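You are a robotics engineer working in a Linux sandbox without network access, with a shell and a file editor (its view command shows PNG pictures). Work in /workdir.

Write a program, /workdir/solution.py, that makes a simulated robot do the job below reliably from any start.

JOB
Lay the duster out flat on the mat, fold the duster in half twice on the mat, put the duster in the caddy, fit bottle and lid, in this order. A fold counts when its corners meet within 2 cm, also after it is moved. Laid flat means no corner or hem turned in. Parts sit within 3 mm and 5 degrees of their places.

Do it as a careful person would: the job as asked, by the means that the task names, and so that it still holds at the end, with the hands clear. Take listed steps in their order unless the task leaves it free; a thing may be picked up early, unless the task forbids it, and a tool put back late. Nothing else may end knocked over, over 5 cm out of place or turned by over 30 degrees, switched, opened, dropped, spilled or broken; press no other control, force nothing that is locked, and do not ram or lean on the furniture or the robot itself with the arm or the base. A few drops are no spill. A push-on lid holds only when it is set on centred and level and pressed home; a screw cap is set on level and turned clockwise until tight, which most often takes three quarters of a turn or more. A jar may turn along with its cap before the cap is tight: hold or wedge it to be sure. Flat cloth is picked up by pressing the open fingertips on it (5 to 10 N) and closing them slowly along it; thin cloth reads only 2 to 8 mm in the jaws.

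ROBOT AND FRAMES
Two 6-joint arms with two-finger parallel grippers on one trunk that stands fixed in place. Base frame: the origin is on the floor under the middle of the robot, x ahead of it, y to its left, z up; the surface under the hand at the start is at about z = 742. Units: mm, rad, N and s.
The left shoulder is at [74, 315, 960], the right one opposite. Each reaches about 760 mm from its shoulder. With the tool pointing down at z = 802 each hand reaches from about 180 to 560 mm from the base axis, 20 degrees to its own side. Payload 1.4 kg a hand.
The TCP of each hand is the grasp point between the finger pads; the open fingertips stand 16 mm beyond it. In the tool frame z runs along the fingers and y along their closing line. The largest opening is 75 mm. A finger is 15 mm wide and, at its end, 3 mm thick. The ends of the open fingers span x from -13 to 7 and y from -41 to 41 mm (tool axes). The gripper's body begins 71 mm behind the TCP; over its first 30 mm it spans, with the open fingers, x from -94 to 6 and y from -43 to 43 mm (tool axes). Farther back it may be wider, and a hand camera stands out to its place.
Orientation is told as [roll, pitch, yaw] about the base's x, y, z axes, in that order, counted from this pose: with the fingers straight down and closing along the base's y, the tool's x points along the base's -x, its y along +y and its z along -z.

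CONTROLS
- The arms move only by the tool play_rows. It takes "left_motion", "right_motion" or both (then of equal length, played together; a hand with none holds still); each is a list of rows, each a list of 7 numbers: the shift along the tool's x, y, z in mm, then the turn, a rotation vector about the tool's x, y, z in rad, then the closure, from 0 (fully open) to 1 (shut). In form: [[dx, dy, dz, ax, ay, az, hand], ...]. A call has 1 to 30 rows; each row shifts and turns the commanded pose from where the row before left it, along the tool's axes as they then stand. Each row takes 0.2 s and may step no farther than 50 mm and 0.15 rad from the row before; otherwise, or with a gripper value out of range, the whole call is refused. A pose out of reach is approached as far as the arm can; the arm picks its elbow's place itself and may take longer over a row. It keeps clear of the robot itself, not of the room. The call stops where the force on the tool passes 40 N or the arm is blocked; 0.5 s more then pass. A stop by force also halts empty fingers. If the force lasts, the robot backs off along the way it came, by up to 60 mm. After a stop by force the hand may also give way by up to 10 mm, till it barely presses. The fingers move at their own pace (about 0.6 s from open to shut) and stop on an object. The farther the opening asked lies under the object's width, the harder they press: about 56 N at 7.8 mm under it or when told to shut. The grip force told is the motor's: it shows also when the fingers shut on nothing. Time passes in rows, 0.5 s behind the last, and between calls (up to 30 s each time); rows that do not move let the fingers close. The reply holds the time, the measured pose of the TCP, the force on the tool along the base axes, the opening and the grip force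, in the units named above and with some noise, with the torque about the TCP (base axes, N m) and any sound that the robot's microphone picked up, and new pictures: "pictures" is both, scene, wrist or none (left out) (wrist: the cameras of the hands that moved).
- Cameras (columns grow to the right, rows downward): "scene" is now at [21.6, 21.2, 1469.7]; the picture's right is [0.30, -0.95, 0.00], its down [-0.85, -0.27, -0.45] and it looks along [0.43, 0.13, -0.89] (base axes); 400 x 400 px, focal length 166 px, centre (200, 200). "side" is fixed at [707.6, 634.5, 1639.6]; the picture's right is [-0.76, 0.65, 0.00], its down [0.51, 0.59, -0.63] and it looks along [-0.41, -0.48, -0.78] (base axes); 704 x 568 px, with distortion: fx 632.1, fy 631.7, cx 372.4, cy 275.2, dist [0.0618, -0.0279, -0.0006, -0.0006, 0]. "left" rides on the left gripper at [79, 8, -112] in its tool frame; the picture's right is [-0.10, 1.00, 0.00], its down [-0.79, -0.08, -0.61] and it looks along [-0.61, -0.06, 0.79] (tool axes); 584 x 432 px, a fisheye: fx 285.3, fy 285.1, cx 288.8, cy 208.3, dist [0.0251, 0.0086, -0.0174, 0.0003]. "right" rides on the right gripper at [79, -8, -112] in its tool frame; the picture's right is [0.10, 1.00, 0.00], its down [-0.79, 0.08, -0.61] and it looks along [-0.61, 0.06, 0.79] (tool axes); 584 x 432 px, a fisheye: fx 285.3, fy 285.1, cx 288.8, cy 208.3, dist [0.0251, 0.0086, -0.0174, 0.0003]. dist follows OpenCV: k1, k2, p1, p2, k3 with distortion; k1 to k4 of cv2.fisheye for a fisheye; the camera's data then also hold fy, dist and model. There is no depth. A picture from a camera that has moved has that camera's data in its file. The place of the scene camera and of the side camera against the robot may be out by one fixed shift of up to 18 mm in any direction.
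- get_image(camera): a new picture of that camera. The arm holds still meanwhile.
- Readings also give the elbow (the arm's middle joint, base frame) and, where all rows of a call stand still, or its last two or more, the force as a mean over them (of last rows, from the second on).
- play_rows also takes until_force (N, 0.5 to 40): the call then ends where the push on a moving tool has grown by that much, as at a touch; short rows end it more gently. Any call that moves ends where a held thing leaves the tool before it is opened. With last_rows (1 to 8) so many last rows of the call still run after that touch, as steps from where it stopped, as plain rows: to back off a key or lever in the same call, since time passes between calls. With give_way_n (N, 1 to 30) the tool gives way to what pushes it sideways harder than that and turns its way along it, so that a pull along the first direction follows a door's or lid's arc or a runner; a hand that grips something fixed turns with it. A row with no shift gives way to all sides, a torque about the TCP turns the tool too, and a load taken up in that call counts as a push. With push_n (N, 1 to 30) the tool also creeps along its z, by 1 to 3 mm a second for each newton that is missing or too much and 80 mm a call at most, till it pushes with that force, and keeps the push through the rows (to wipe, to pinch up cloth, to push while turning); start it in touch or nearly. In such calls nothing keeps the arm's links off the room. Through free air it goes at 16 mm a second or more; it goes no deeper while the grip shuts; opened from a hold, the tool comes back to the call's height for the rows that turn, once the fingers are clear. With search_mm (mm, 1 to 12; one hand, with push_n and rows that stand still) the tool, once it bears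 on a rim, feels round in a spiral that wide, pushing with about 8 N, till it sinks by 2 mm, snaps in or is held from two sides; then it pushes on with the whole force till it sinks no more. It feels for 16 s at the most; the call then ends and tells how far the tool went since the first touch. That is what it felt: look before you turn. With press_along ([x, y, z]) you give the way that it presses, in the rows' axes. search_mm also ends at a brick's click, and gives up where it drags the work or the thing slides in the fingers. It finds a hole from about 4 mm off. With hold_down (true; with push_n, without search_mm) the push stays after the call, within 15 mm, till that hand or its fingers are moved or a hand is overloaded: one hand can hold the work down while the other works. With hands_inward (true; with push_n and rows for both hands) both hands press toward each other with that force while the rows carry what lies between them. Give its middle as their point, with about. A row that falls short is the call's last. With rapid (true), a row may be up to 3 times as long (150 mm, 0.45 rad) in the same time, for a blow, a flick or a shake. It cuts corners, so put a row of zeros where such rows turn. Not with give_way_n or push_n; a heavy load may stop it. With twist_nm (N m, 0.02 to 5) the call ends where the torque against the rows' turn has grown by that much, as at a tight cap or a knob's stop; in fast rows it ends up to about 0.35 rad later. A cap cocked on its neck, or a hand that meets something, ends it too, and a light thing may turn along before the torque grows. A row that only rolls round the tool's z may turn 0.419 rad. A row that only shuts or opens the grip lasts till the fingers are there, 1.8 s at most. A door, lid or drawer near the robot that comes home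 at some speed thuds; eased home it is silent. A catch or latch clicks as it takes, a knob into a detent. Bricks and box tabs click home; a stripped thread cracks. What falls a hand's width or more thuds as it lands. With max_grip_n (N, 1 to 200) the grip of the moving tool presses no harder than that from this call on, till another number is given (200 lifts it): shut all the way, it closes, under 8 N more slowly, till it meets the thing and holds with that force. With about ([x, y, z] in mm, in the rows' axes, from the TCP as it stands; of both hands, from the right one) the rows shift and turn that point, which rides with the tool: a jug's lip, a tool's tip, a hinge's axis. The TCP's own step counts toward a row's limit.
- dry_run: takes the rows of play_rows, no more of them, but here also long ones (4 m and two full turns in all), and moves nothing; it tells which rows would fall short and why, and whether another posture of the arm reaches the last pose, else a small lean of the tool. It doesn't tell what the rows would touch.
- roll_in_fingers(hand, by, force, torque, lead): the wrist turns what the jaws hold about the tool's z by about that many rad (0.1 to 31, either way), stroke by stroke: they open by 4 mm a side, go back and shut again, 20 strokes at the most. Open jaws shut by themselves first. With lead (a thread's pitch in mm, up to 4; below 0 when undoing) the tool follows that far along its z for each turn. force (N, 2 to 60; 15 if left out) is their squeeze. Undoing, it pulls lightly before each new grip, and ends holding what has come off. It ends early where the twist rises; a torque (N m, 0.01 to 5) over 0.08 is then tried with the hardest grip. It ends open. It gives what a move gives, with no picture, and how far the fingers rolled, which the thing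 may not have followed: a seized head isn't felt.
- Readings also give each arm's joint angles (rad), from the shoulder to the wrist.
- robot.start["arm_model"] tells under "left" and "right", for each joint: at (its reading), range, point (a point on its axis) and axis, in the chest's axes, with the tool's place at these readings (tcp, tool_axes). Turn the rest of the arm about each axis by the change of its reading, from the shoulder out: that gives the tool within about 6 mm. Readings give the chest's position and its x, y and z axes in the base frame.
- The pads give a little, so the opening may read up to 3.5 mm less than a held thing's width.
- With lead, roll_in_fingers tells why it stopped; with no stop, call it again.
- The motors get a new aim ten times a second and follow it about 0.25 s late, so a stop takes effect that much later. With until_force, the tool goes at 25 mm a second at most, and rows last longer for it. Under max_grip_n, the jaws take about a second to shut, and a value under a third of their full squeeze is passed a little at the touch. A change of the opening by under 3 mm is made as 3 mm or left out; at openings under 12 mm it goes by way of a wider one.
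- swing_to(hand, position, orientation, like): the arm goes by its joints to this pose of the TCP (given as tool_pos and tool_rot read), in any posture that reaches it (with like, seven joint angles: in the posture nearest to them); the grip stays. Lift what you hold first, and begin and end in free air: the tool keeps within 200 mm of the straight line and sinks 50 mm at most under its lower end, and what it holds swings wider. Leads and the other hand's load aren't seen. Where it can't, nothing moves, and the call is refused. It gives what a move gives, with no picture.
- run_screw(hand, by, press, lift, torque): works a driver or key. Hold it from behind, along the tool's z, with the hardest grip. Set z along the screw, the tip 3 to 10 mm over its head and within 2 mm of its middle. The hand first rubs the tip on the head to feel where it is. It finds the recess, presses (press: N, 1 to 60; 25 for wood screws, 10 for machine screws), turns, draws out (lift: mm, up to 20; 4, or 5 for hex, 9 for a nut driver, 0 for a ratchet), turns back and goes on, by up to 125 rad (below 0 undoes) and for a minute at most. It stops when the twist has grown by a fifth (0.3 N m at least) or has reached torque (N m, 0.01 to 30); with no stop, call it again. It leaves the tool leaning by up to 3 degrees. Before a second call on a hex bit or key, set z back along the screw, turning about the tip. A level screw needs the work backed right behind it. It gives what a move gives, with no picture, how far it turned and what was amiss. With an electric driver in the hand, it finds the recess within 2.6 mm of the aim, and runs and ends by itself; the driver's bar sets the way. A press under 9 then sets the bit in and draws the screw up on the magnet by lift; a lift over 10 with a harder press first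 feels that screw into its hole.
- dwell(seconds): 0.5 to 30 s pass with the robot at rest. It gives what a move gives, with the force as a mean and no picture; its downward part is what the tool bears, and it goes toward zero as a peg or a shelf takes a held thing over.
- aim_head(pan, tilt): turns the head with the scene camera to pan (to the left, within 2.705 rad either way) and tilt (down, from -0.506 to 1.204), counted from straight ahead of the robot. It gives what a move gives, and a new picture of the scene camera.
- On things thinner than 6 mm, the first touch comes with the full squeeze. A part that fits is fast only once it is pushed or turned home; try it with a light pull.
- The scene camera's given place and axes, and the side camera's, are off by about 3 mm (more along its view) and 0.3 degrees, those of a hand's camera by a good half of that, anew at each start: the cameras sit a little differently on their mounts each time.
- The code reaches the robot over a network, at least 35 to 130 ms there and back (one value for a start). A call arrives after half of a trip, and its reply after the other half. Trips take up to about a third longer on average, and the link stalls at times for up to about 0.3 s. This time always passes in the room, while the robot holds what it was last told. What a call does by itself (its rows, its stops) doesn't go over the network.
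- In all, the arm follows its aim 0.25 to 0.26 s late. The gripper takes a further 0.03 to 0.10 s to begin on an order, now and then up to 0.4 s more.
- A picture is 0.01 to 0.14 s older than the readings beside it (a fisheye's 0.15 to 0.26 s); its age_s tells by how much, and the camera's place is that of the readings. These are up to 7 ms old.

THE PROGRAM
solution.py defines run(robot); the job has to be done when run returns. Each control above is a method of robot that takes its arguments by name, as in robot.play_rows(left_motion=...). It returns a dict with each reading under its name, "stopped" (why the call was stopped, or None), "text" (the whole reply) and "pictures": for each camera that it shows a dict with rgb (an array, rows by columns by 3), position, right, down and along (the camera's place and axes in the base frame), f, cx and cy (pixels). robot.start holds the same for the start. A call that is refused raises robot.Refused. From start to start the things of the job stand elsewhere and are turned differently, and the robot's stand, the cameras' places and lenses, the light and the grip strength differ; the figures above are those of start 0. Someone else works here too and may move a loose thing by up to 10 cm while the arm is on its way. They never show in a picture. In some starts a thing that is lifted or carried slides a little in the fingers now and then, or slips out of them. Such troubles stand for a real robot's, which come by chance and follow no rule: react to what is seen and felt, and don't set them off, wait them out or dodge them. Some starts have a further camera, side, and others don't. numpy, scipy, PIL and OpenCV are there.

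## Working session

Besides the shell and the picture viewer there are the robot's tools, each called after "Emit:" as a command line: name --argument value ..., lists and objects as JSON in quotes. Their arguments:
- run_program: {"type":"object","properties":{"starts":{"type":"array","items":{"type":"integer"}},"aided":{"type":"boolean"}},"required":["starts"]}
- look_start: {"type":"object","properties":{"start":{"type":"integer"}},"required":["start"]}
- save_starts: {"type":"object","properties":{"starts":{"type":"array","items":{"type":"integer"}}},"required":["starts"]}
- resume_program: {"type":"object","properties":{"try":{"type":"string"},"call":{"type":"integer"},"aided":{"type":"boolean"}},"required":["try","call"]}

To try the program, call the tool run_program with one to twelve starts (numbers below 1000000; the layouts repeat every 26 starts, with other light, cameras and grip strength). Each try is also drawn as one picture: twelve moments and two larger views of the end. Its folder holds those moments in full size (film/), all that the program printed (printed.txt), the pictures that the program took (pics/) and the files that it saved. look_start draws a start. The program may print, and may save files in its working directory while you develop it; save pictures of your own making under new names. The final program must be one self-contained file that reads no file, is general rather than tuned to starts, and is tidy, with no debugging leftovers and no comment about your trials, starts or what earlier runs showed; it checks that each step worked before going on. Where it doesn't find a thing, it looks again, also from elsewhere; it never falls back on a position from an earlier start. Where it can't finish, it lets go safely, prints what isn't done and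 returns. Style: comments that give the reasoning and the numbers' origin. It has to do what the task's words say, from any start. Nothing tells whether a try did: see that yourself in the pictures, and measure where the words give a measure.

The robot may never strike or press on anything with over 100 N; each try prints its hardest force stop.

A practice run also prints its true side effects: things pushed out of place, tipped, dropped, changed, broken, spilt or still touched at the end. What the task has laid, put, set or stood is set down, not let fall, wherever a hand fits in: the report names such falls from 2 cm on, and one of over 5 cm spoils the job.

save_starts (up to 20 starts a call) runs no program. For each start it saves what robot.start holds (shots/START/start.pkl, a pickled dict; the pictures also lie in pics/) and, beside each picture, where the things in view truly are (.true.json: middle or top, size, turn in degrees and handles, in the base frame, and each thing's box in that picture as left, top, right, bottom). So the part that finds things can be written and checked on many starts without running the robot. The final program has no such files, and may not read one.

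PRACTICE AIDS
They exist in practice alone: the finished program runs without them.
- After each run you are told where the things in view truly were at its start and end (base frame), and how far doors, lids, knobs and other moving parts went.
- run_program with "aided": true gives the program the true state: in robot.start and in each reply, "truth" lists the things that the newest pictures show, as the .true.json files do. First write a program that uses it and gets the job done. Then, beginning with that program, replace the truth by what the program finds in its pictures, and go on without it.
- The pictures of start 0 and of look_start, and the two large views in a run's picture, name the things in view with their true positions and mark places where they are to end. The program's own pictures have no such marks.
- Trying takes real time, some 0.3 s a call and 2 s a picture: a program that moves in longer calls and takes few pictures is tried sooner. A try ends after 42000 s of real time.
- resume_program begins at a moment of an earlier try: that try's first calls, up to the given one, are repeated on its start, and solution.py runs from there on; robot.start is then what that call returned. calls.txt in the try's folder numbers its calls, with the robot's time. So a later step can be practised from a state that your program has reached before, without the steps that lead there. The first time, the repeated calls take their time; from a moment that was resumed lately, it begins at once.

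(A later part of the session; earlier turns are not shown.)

View /workdir/v/a.png

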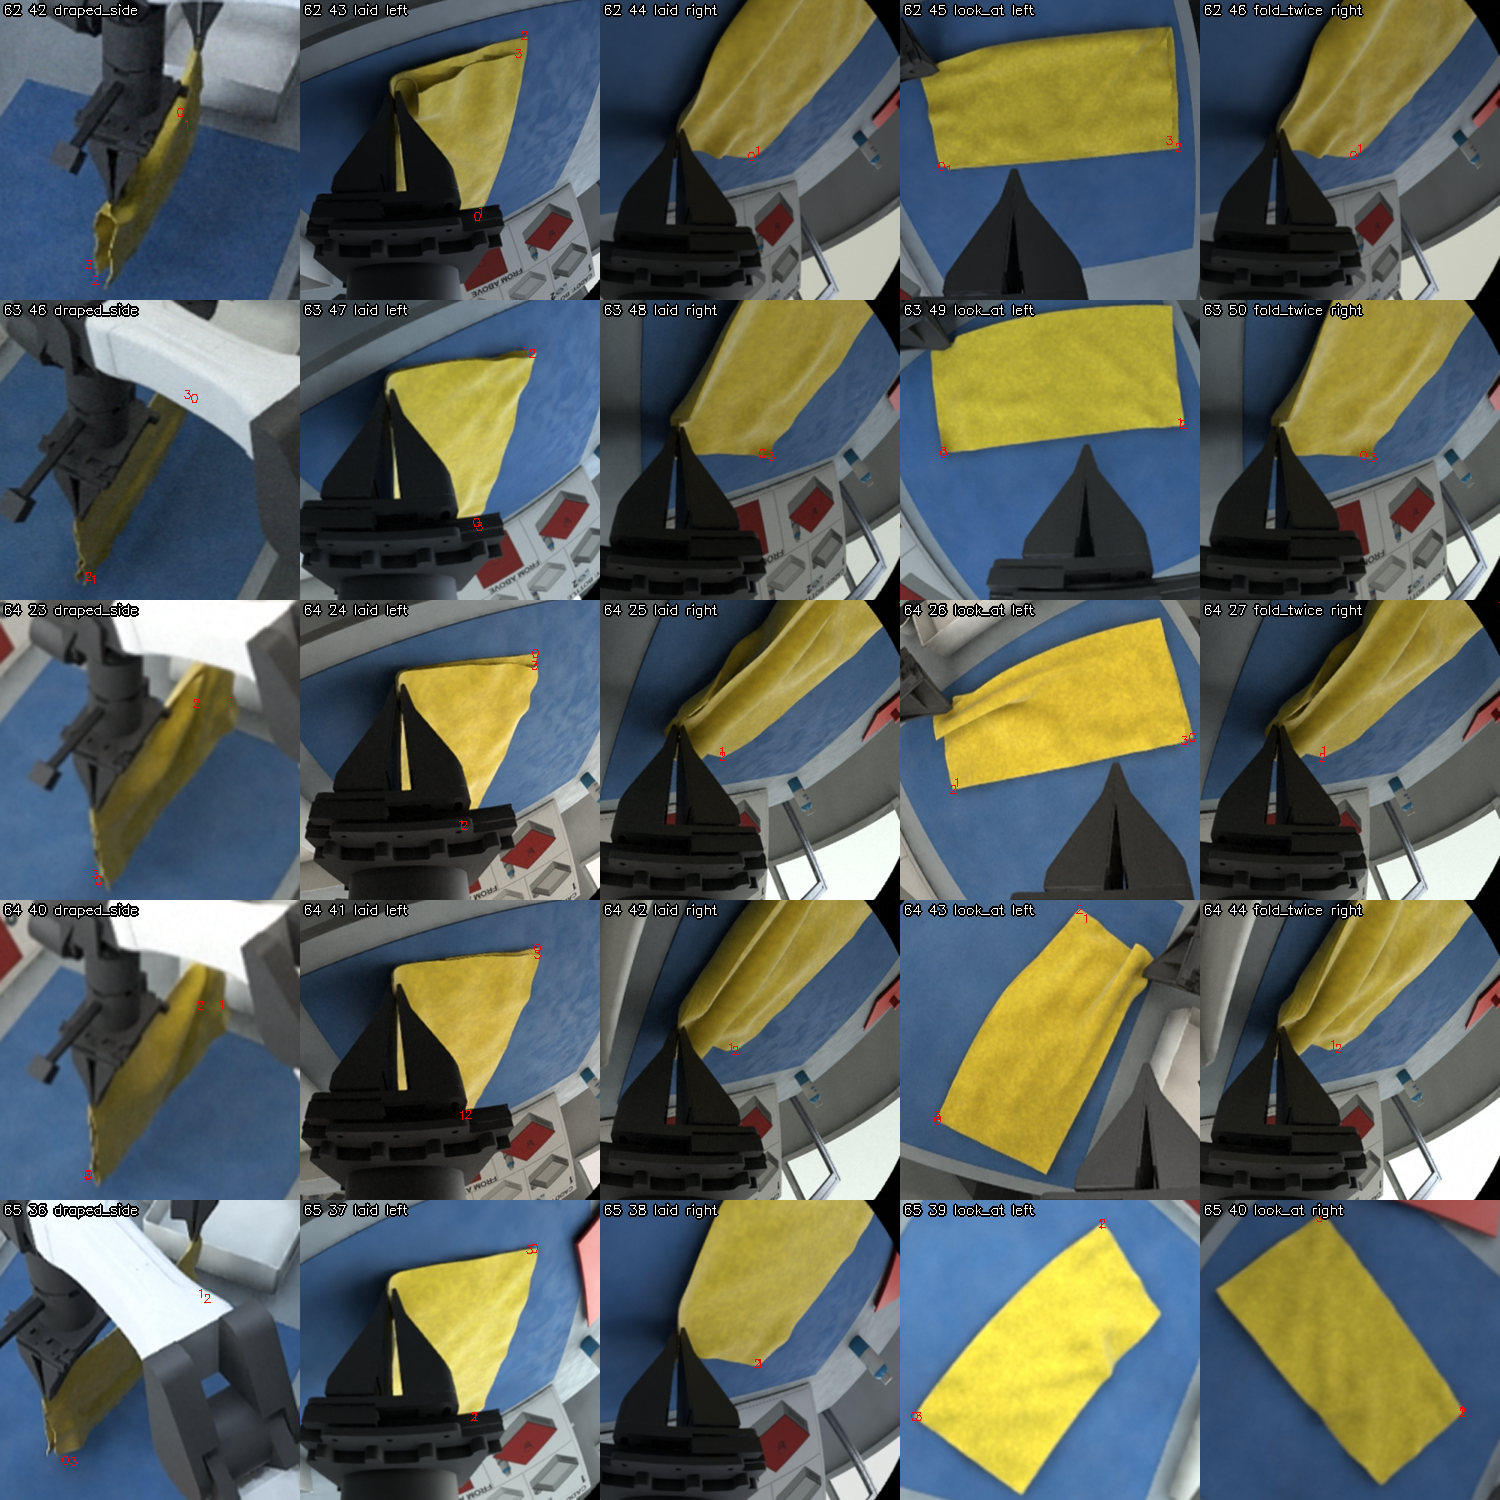

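```bash
cd /workdir; wc -l src/*.py; ls runs | tail -15
```

```text
   119 src/dev.py
   279 src/p01_geometry.py
   187 src/p02_camera.py
   459 src/p03_arm.py
   125 src/p04_looking.py
   205 src/p05_parts_sight.py
   166 src/p06_cloth_sight.py
   248 src/p07_pinching.py
   372 src/p08_opening.py
   396 src/p09_folding.py
   416 src/p10_parts_work.py
    38 src/p11_main.py
  3010 total
044_start50
045_start50
046_start50
047_start62
047_start63
047_start64
047_start65
047_start66
047_start67
047_start68
047_start69
047_start70
047_start71
047_start72
047_start73
```

```bash
cd /workdir; cat src/p09_folding.py
```

```text
# ----------------------------------------------------------------------------
# Folding the duster and putting it away
#
# The first fold is draped: the duster is pinched on its middle line and lifted,
# so that its halves hang against each other, and is then laid down trailing.
# The strip that this gives would hang in flutes, so its end is laid over instead.
# ----------------------------------------------------------------------------

FOLD_BITE = 44.0
HANG = DUSTER / 2 - FOLD_BITE / 2       # what hangs below the jaws
SLANTS = [1.1, 1.27, 1.4]


class Drape(TwoHands):
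    """The way in which both hands lift the duster by a fold and lay it down around `centre`.

    They turn it by about `slant`, so that the strip points away from the robot: only so can both get
    at its far end. It is drawn toward the side of the hand at that end, which then keeps its hold."""

    def __init__(self, rig, stances, centre, slant):
        super().__init__(stances)
        self.rig, self.centre, self.slant, self.far = rig, centre, slant, "left" if slant < 0 else "right"
        self.twist, self.way, across = wrap(slant + np.pi / 2 - self.line), -along(slant), along(slant + np.pi / 2)
        self.end = centre + (HANG - DUSTER / 4) * self.way
        self.strip = Square(centre, heading(self.way), (DUSTER / 4 - 2, DUSTER / 2))
        # The run is as long as the room allows; what it has beyond HANG drags the hems straight.
        for self.run in range(240, 150, -10):
            self.start = self.end - self.run * self.way
            hems = self.start + np.outer((1, -1), across) * (self.width / 2 + 20)
            if rig.floor.outside(hems).max() < 20 and hems[:, 0].min() > 235:
                break

    def held(self, middle, height, share=1.0, swing=0.0):
        return {hand: Stance(s.tips, s.yaw, self.stances[hand].pitch, self.stances[hand].roll).swung(-swing * self.way).eased(hand)
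                for hand, s in self.over(middle, height, share * self.twist, self.width + 2).items()}

    def lifting(self):
        return [(self.held(self.middle, height, 0), 16) for height in (90, HANG + 40)]

    def laying(self):
        return [(self.held(self.middle + share * (self.start - self.middle), HANG + 30, share), 24) for share in (0.33, 0.67, 1)] + \
            [(self.held(self.start + 70 * self.way, HANG - 20), 20), (self.held(self.end - 35 * self.way, 26, 1, 0.3), 20),
             (self.held(self.end, 13, 1, 0.3), 12)]

    def cost(self):
        """Of turning the hands against the cloth, leaning them, coming near things, and a short run."""
        cost = (240 - self.run) / 100
        for stances in (self.held(self.start, HANG + 30), self.held(self.end + 30 * self.way, 13)):
            leans = [stance.lean(hand) for hand, stance in stances.items()]
            if None in leans or min(body_gap(hand, inverse(hand, *s.leant(hand, lean))[0])
                                    for (hand, s), lean in zip(stances.items(), leans)) < 0:
                return np.inf
            cost += sum(leans) + max(-self.rig.stance_gap(stances), 0) / 10
            cost += sum(abs(wrap(s.yaw - self.stances[hand].yaw - self.twist)) for hand, s in stances.items())
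        return cost

    def perform(self):
        rig = self.rig
        say('drape', self.centre, 'twist', self.twist, 'way', self.way * 100, 'run', self.run, 'width', self.width, 'cost', float(self.cost())) #DEV
        rig.line(*self.lifting(), still=2)
        dev_look(rig, [], 'draped') #DEV
        if len(holding(rig)) < 2:
            raise Failed("the duster slipped out of the jaws")
        rig.line(*self.laying(), still=1)
        rig.settle(SIDE, tries=1)
        dev_look(rig, SIDE, 'laid') #DEV
        self.release(OTHER[self.far])

    def release(self, hand):
        """The ridge that was in the jaws still stands; the rear finger tips it over forward."""
        rig = self.rig
        rig.grip({hand: 26}, still=1)
        rig.line((rig.shifted([hand], at(42 * self.way, 0)), 10), (rig.shifted([hand], at(44 * self.way, 45)), 20))
        rig.arms[hand].grip = None


def folded(duster, way, folds):
    """The rectangle of a duster with so many neat folds, its first axis toward the last one; else None.

    The layers can't be told apart from above, but where two corners miss each other, the outline
    is longer by half as much, or no rectangle."""
    box = duster.rectangle(way)
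    stray = box.outside(duster.border)
    excess = 2 * box.half - ((143, 293), (143, 143))[folds - 1]
    dev_fold(DEV['rig'], duster, box, stray) #DEV
    return box if excess.min() > -12 and excess.max() < 20 and np.abs(stray).max() < 20 else None


def strain(rig, stances):
    """How awkward {hand: stance} is: leans and turned-back yaws in rad, and more where room is short."""
    cost, angles = 0.0, {}
    for hand, stance in stances.items():
        eased = stance.eased(hand)
        lean = eased.lean(hand)
        if lean is None:
            return np.inf
        angles[hand] = inverse(hand, *eased.leant(hand, lean))[0]
        room = rig.room_gap(hand, angles[hand])
        cost += lean + abs(wrap(eased.yaw - stance.yaw)) + max(14 - room, 0) / 25 + max(-room, 0) / 3
    return cost + max(-rig.arms_gap(angles), 0) / 4


def easiest(rig, options):
    """Of options (cost, {hand: stance}, ...), the one of least cost and strain, as (both together, its index)."""
    best = np.inf, 0
    for index in np.argsort([option[0] for option in options]):
        cost, *steps = options[index]
        if cost >= best[0]:
            break
        for stances in steps:
            cost += strain(rig, stances) / len(steps) if cost < best[0] else 0
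        best = min(best, (cost, index))
    return best


def standing_corner(view, guess, hem, down):
    """Where a picture shows the corner of an upright piece of cloth near this guess; None if it doesn't.

    Its edges run about along `hem` and `down` from it. The depth is taken from their plane."""
    uv = view.project([guess, guess + 10 * hem, guess + 10 * down])
    out, radius = -unit(unit(uv[1] - uv[0]) + unit(uv[2] - uv[0])), view.focal[0] * 42 / norm(guess - view.p)
    pixels = np.vstack([np.argwhere(part)[:, ::-1] for part in blobs(view.yellow(), 300)] + [uv[:1] - radius * out])
    pixels = pixels[np.linalg.norm(pixels - uv[0], axis=1) < radius + 1]
    tip = pixels[np.argmax(pixels @ out)] + out
    ray, normal = view.rot @ view.rays(tip)[0], np.cross(hem, down)
    return view.p + ray * ((guess - view.p) @ normal) / (ray @ normal) if norm(tip - uv[0]) < radius - 3 else None


class Doubling:
    """The way in which the strip's far end is laid over onto its near end.

    A new pinch would take only the top layer. But the `first` hand still holds the closed edge, from
    which both layers hang alike, and lifts it over the diagonal. That stands both hems on edge,
    and the `second` hand takes them by their faces beside the open corner."""

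    ASTRIDE, SLIDING = 56.0, 14.0   # the second hand's openings
    HOLD = 22.0, 19.0               # its hold: from the corner, and over the hems
    BEYOND = 2.0                    # the outer layer has the longer way round the fold, and ends 9 mm behind the inner
    ARC = [(-0.35, 0.68), (0.05, 0.85), (0.45, 0.68), (0.78, 0.36), (1, 0)]     # a little inside the taut circle

    def __init__(self, rig, strip):
        self.rig, self.first = rig, "left" if strip.axes[0][1] > 0 else "right"
        self.second, (self.width, self.length) = OTHER[self.first], 2 * strip.half
        self.across, self.way = strip.axes[0], -np.sign(strip.axes[1][0]) * strip.axes[1]
        self.origin = strip.centre - (self.length * self.way + self.width * self.across) / 2
        self.corner, self.end = self.place(4, 4, 14), self.place(self.length, 0, 0)
        self.diagonal = unit(self.way + self.across)
        # Just so high that the hems are taut and upright. Any higher, and the inner one falls away from the outer.
        self.lifted = Stance(self.place(75, self.width - 73, 98), heading(-self.diagonal), 0.6)
        cost, stance = self.astride(self.corner)
        hem = self.hem_from(self.corner)[0]
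        self.hold = self.HOLD
        # The hems slope when they are gripped. Unless that hand then brings them level, the open edge sags in a flute.
        leans = [lean for lean in product((0.6, 0.75, 0.9), (0, 0.15, 0.3), (0.7, 0.55, 0.4, 0.25, 0.1)) if sum(lean[:2]) > 0.7]
        more, index = easiest(rig, [(np.abs(np.subtract(lean, (0.6, stance.pointing() @ hem, 0.7))) @ (0.3, 2, 0.6),
                                     self.carried(lean, 1, 0), self.carried(lean, *self.ARC[2])) for lean in leans])
        self.lean, self.cost = leans[index], cost + more

    def place(self, onward, across, height):
        """Counted from the far end's open corner."""
        return at(self.origin + onward * self.way + across * self.across, MAT_Z + height)

    def for_second(self, options):
        cost, index = easiest(self.rig, [(cost, {self.first: self.lifted, self.second: stance}) for cost, stance in options])
        return cost, options[index][1]

    def watching(self):
        """The second hand looks at the face of the lifted end."""
        return self.for_second([(back / 200 + height / 100 - pitch, Stance(self.place(back, -back, height), heading(self.across - self.way), pitch))
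                                for back, height, pitch in product((35, 55, 75), (65, 90), (0.55, 0.4, 0.25))])[1]

    def hem_from(self, corner):
        """The ways along the standing hems, and from them down into the cloth."""
        hem, diagonal = unit(self.lifted.tips - corner), at(self.diagonal, 0)
        return hem, unit(diagonal - hem * (hem @ diagonal))

    def astride(self, corner):
        """The second hand about the hems, as (cost, stance): so far up them that its lower finger clears the strip."""
        (hem, down), options, back = self.hem_from(corner), [], np.sign(cross2(self.way, self.across))
        for off, pitch in product((0, 0.2, 0.4), (0.85, 0.7, 0.55, 0.4)):
            stance = Stance(corner + 38 * hem + 18 * down, heading(self.diagonal) + back * off, pitch, back * 0.15).eased(self.second)
            rot = stance.leant(self.second, stance.lean(self.second) or 0)[1]
            askew = np.arccos(min(abs(rot[:, 1] @ np.cross(hem, down)), 1))
            stance = stance_of(stance.tips - rot @ (-3, 0, TIP), rot)
            lacking = max(MAT_Z + 11 + abs(rot[2, 1]) * self.ASTRIDE / 2 - stance.tips[2], 0)
            options.append((2.5 * askew + 1.5 * abs(rot[:, 2] @ hem - 0.1), stance.moved(lacking * hem / hem[2])))
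        return self.for_second(options)

    def carried(self, lean, onward, up):
        """Both hands at a point of the arc, which is told in radii from the new fold.

        The roll in the first hand's jaws ends up pointing the other way, so that hand makes half a turn, as far as it can."""
        stances = {}
        for hand, (across, held), inward in zip((self.first, self.second), ((self.width - 17, 15), self.hold),
                                                (-lean[0] * self.across, lean[1] * self.across)):
            radius = self.length / 2 - held
            tips = self.end[:2] + (onward * radius + max(onward, 0) * self.BEYOND - self.length / 2) * self.way + across * self.across
            yaw = wrap(heading(inward if hand == self.first else self.across) - bearing(hand, tips)) - (hand == self.first) * SIDE[hand] * onward * np.pi / 2
            stance = Stance(at(tips, MAT_Z + 18 + up * (radius - 12)), bearing(hand, tips) + np.clip(yaw, -1.85, 1.85))
            stances[hand] = stance.swung(inward - (hand == self.second) * lean[2] * max(onward, 0) * self.way)
        return stances

    def take_hems(self):
        """The second hand finds the standing corner, and shuts on the hems beside it."""
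        rig, arm = self.rig, self.rig.arms[self.second]
        rig.line(({self.second: self.watching()}, 25), still=3)
        corner = standing_corner(rig.look(self.second), self.corner, *self.hem_from(self.corner))
        dev_at(self, 'lifted', [], corner) #DEV
        if corner is None:
            return False
        (hem, down), (cost, stance) = self.hem_from(corner), self.astride(corner)
        if cost > 5:
            return False
        arm.grip, above = Grip(None, stance, self.ASTRIDE, np.zeros(2), cost), {self.second: stance.moved(-58 * down)}
        rig.line((above, 22), still=1)
        rig.line(({self.second: stance.moved(-24 * down)}, 14), ({self.second: stance}, 10), still=1)
        rig.settle([self.second], tries=2)
        dev_at(self, 'astride', [self.second], 'err', (arm.tips() - stance.tips).round().tolist(), 'cost', float(cost), 'level', float(arm.pose()[1][:, 2] @ hem), 'askew', float(np.arccos(abs(arm.pose()[1][:, 1] @ np.cross(hem, down)))), 'roll', float(arm.pose()[1][2, 1])) #DEV
        # With the jaws nearly shut it can slide down to the corner, whose tips then cannot splay.
        rig.rub({self.second: np.zeros(3)}, {self.second: self.SLIDING}, 0, 5)
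        rig.line(({self.second: stance.moved(corner + np.dot(self.HOLD, (hem, down)) - stance.tips)}, 6), still=1)
        rig.settle([self.second], tries=2)
        self.hold = (arm.tips() - corner) @ hem, (arm.tips() - corner) @ down
        dev_at(self, 'slid', [self.second], np.array(self.hold)) #DEV
        rig.grip({self.second: 0}, still=2)
        dev_at(self, 'shut', []) #DEV
        if self.second in holding(rig):
            return True
        rig.grip({self.second: self.ASTRIDE / 2})
        rig.line((above, 14))
        rig.grip({self.second: self.ASTRIDE})
        arm.grip = None
        return False

    def perform(self):
        rig = self.rig
        say('doubling', self.first, 'cost', float(self.cost), 'lean', self.lean, 'origin', self.origin, 'way', self.way * 100) #DEV
        rig.arms[self.second].closure = 1 - self.ASTRIDE / OPENING
        rig.swing({self.second: self.watching()})
        dev_at(self, 'before', []) #DEV
        low = rig.arms[self.first].stance
        half_way = {self.first: Stance(self.place(45, self.width - 48, 60), heading(-self.across - 2 * self.way), 0.45)}
        rig.line((half_way, 14), ({self.first: self.lifted}, 14), still=1)
        rig.settle([self.first], tries=2)
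        if not any(self.first in holding(rig) and self.take_hems() for _ in range(2)):
            rig.line(({self.second: self.watching()}, 25))
            rig.line((half_way, 14), ({self.first: low}, 12))
            let_go(rig, [self.first], 10)
            raise Failed("the hand got no hold on both hems")
        legs = [(self.carried(self.lean, *point), 15) for point in self.ARC]
        rig.line(*legs[:2], still=3)
        if len(holding(rig)) < 2:
            raise Failed("the duster slipped out of the jaws")
        # The pinch has shifted the strip a little, so its near corner is looked for anew.
        corners = [c.tip for c in Sighting(rig.look(self.second), self.end, 80).corners
                   if c.out @ unit(self.way - self.across) > 0.75 and norm(c.tip - self.end) < 45]
        self.end = min(corners, key=lambda tip: norm(tip - self.end), default=self.end)
        dev_at(self, 'top', [], len(corners), self.end) #DEV
        rig.line(*[(self.carried(self.lean, *point), step) for point, step in zip(self.ARC[2:], (15, 12, 8))], still=1)
        rig.settle(SIDE, tries=2)
        dev_at(self, 'laid', [self.second]) #DEV
        # What stood in the jaws springs forward and flat as they make way.
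        rig.grip(dict.fromkeys(SIDE, 26), still=1)
        rig.line((rig.shifted(SIDE, at(28 * self.way, 8)), 8), (rig.shifted(SIDE, at(24 * self.way, 90)), 25))
        for arm in rig.arms.values():
            arm.grip = None


def plan_folds(rig, box):
    """Grips on the middles of the side hems, and the drape from there that leaves the second fold easy."""
    choices, plans, tried, best = [], [], set(), (np.inf, None, None)
    for hand, side in SIDE.items():
        spot = Spot(box.place((0, side * box.half[1])), side * box.axes[1])
        grips = grips_at(rig, hand, spot, -15 * spot.out, box.axes[0], FOLD_BITE)
        choices.append({grip.stance.yaw > 0: grip for grip in grips[::-1]}.values())   # the best that faces each way
    for slant in rig.floor.yaw + np.array(SLANTS):
        extent = DUSTER / 2 * np.abs(left_of(along(slant))) + DUSTER / 4 * np.abs(along(slant))
        for centre in {tuple(rig.floor.nearest(wish, extent - 5).round()) for wish in product((415, 430, 445), (-110, -50, 0, 50, 110))}:
            for left, right in product(*choices):
                drape = Drape(rig, {"left": left.stance, "right": right.stance}, np.array(centre), slant)
                if np.cos(drape.stances[drape.far].yaw + drape.twist) > 0:  # else that hand could not turn on
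                    plans.append((left.cost + right.cost + drape.cost(), {"left": left, "right": right}, drape))
    for cost, grips, drape in sorted(plans, key=lambda plan: plan[0]):
        layout = *drape.centre, drape.slant
        if cost + 2 < best[0] and layout not in tried:    # no second fold comes cheaper than that
            tried.add(layout)
            best = min(best, (cost + Doubling(rig, drape.strip).cost, grips, drape), key=lambda b: b[0])
    if best[1] is None:
        raise Failed("the duster's hems are out of reach")
    say('plan', float(best[0]), [(h, g.stance.tips, round(g.stance.yaw, 2), round(g.stance.pitch, 1)) for h, g in best[1].items()]) #DEV
    return best[1:]


def fold_twice(rig, duster):
    """Both hands fold the flat duster; gives the packet as it should now lie."""
    grips, plan = plan_folds(rig, duster.rectangle(rig.floor.axes[0]))
    if len(pinch(rig, grips)) < 2:
        raise Failed("the hands got no hold on the duster's hems")
    drape = Drape(rig, {hand: arm.stance for hand, arm in rig.arms.items()}, plan.centre, plan.slant)
    drape.perform()
    views = look_at(rig, [OTHER[drape.far]], spread_over(drape.strip, MAT_Z), 320) + [rig.look(drape.far)]
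    duster = Duster(views, drape.centre)
    duster.border = duster.border[np.linalg.norm(duster.border - rig.arms[drape.far].tips()[:2], axis=1) > 55]
    strip = folded(duster, drape.way, 1)
    save_state(rig, '1_%d' % DEV['calls']) #DEV
    if strip is None or drape.far not in holding(rig):
        drape.release(drape.far)
        raise Failed("the first fold is not neat")
    doubling = Doubling(rig, strip)
    doubling.perform()
    return Square(doubling.place(0.75 * doubling.length, doubling.width / 2, 0), heading(-doubling.way), DUSTER / 4)


def put_away(rig, packet):
    """Takes the folded duster by its closed edge, and trails it over the caddy's rim.

    Held there, its layers can neither slide nor swing on each other. Hanging free
    it would droop and lose its shape, so its tail stays down all the way."""
    park(rig, ["left"])
    locate_caddy(rig)
    hand, caddy, out, way = "right", rig.caddy, -packet.axes[1], -rig.caddy.axes[1]
    dev_pk(rig, 'before', [], out) #DEV
    # One finger stands on the mat and is drawn to the other, so that every layer rises between them.
    spot, bite = Spot(packet.place((0, -packet.half[1])), out, raised=True), 72
    bite = DEV['V'].get('bite', bite) #DEV
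    grips = grips_at(rig, hand, spot, (9 - bite / 2) * out, -out, bite, drawn=True, layers=4)
    if not grips or not pinch(rig, {hand: grips[0]}, lift=14):
        raise Failed("the hand got no hold on the folded duster")
    dev_pk(rig, 'held', [hand], out) #DEV
    stance, entry = rig.arms[hand].stance, caddy.centre - (RIM_HALF + 10) * way
    start, share = stance.tips[:2], np.linspace(0, 1, 13)[1:, None]
    pull = 0.25 * norm(entry - start)
    curve = (1 - share)**2 * (start + share * (2 * start + 3 * pull * out)) + share**2 * ((3 - 2 * share) * entry - 3 * (1 - share) * pull * way)
    tail, legs = start - 70 * out, []
    for place in [*curve, *np.linspace(entry, caddy.centre + 22 * way, 10)[1:]]:
        ahead = unit(place - tail)
        tail, past = place - 70 * ahead, (place - caddy.centre) @ way + RIM_HALF
        z = np.interp(past, (-75, -18, 35, 75, 102, 118), (760, 822, 822, 800, 770, 754))
        legs.append(({hand: Stance(at(place, z), wrist_yaw(hand, place, stance.yaw + wrap(heading(ahead) - heading(out))))}, 12))
    rig.line(*legs[:12], still=1); dev_pk(rig, 'entry', [hand], way); rig.line(*legs[12:16], still=1); dev_pk(rig, 'rim', [], way); legs = legs[16:] #DEV
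    rig.line(*legs, still=1)
    dev_pk(rig, 'inside', [hand], way) #DEV
    if hand not in holding(rig):
        raise Failed("the duster slipped out of the jaws")
    rig.rub({hand: at(8 * way, 2)}, {hand: 28}, 0, 3)
    rise(rig, [hand])
    return way


def lies_in_caddy(rig, way):
    """Still folded, and wholly below and within the rim, so that the lid will fit."""
    view = look_at(rig, ["right"], spread_over(rig.caddy, 770), 330)[0]
    duster = Duster([view], rig.caddy.centre, 200)
    at_rim = view.on_plane(view.project(np.c_[duster.border, np.full(len(duster.border), CLOTH_Z)]), RIM_Z)
    say('in caddy', float(rig.caddy.outside(at_rim).max())) #DEV
    dev_pk(rig, 'after', [], way) #DEV
    return folded(duster, way, 2) is not None and rig.caddy.outside(at_rim).max() < 2


def stow_duster(rig):
    """Opens, folds and stows the duster. Each step starts from a new look, and a fold that is not neat is undone."""
    opener, work = Opener(rig), work_square(rig)
    packet, strayed = None, False
    packet = DEV.pop('resume', None) #DEV
    for _ in range(70):
        try:
            expected, packet = packet, None
            square = Square(expected.centre, expected.yaw, 100) if expected else Square(work.centre, work.yaw, work.half + 30)
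            duster = None if strayed else survey(rig, SIDE, square, 320 if expected else 420)
            if duster is None or rig.mat.outside(duster.centre) > 0:
                strayed = False
                fetch(rig)
                continue
            packet = expected and folded(duster, expected.axes[0], 2)
            if not packet: dev_round(rig, duster) #DEV
            if expected and not packet and DEV.get('once'): raise TimeUp() #DEV
            if packet or opener.is_done(duster): save_state(rig, '%d_%d' % (2 * bool(packet), DEV['calls'])) #DEV
            if packet:
                way = put_away(rig, packet)
                if lies_in_caddy(rig, way):
                    return
                if DEV.get('once'): raise TimeUp() #DEV
                packet, strayed = None, True
            elif opener.is_done(duster):
                opener = Opener(rig)
                packet = fold_twice(rig, duster)
            else:
                opener.step(duster)
        except Failed as failure:
            print("while handling the duster:", failure)
            say('FAILED', failure) #DEV
            if DEV.get('once'): raise TimeUp() #DEV
            retreat(rig)
    raise Failed("the duster is not folded and in the caddy")
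```

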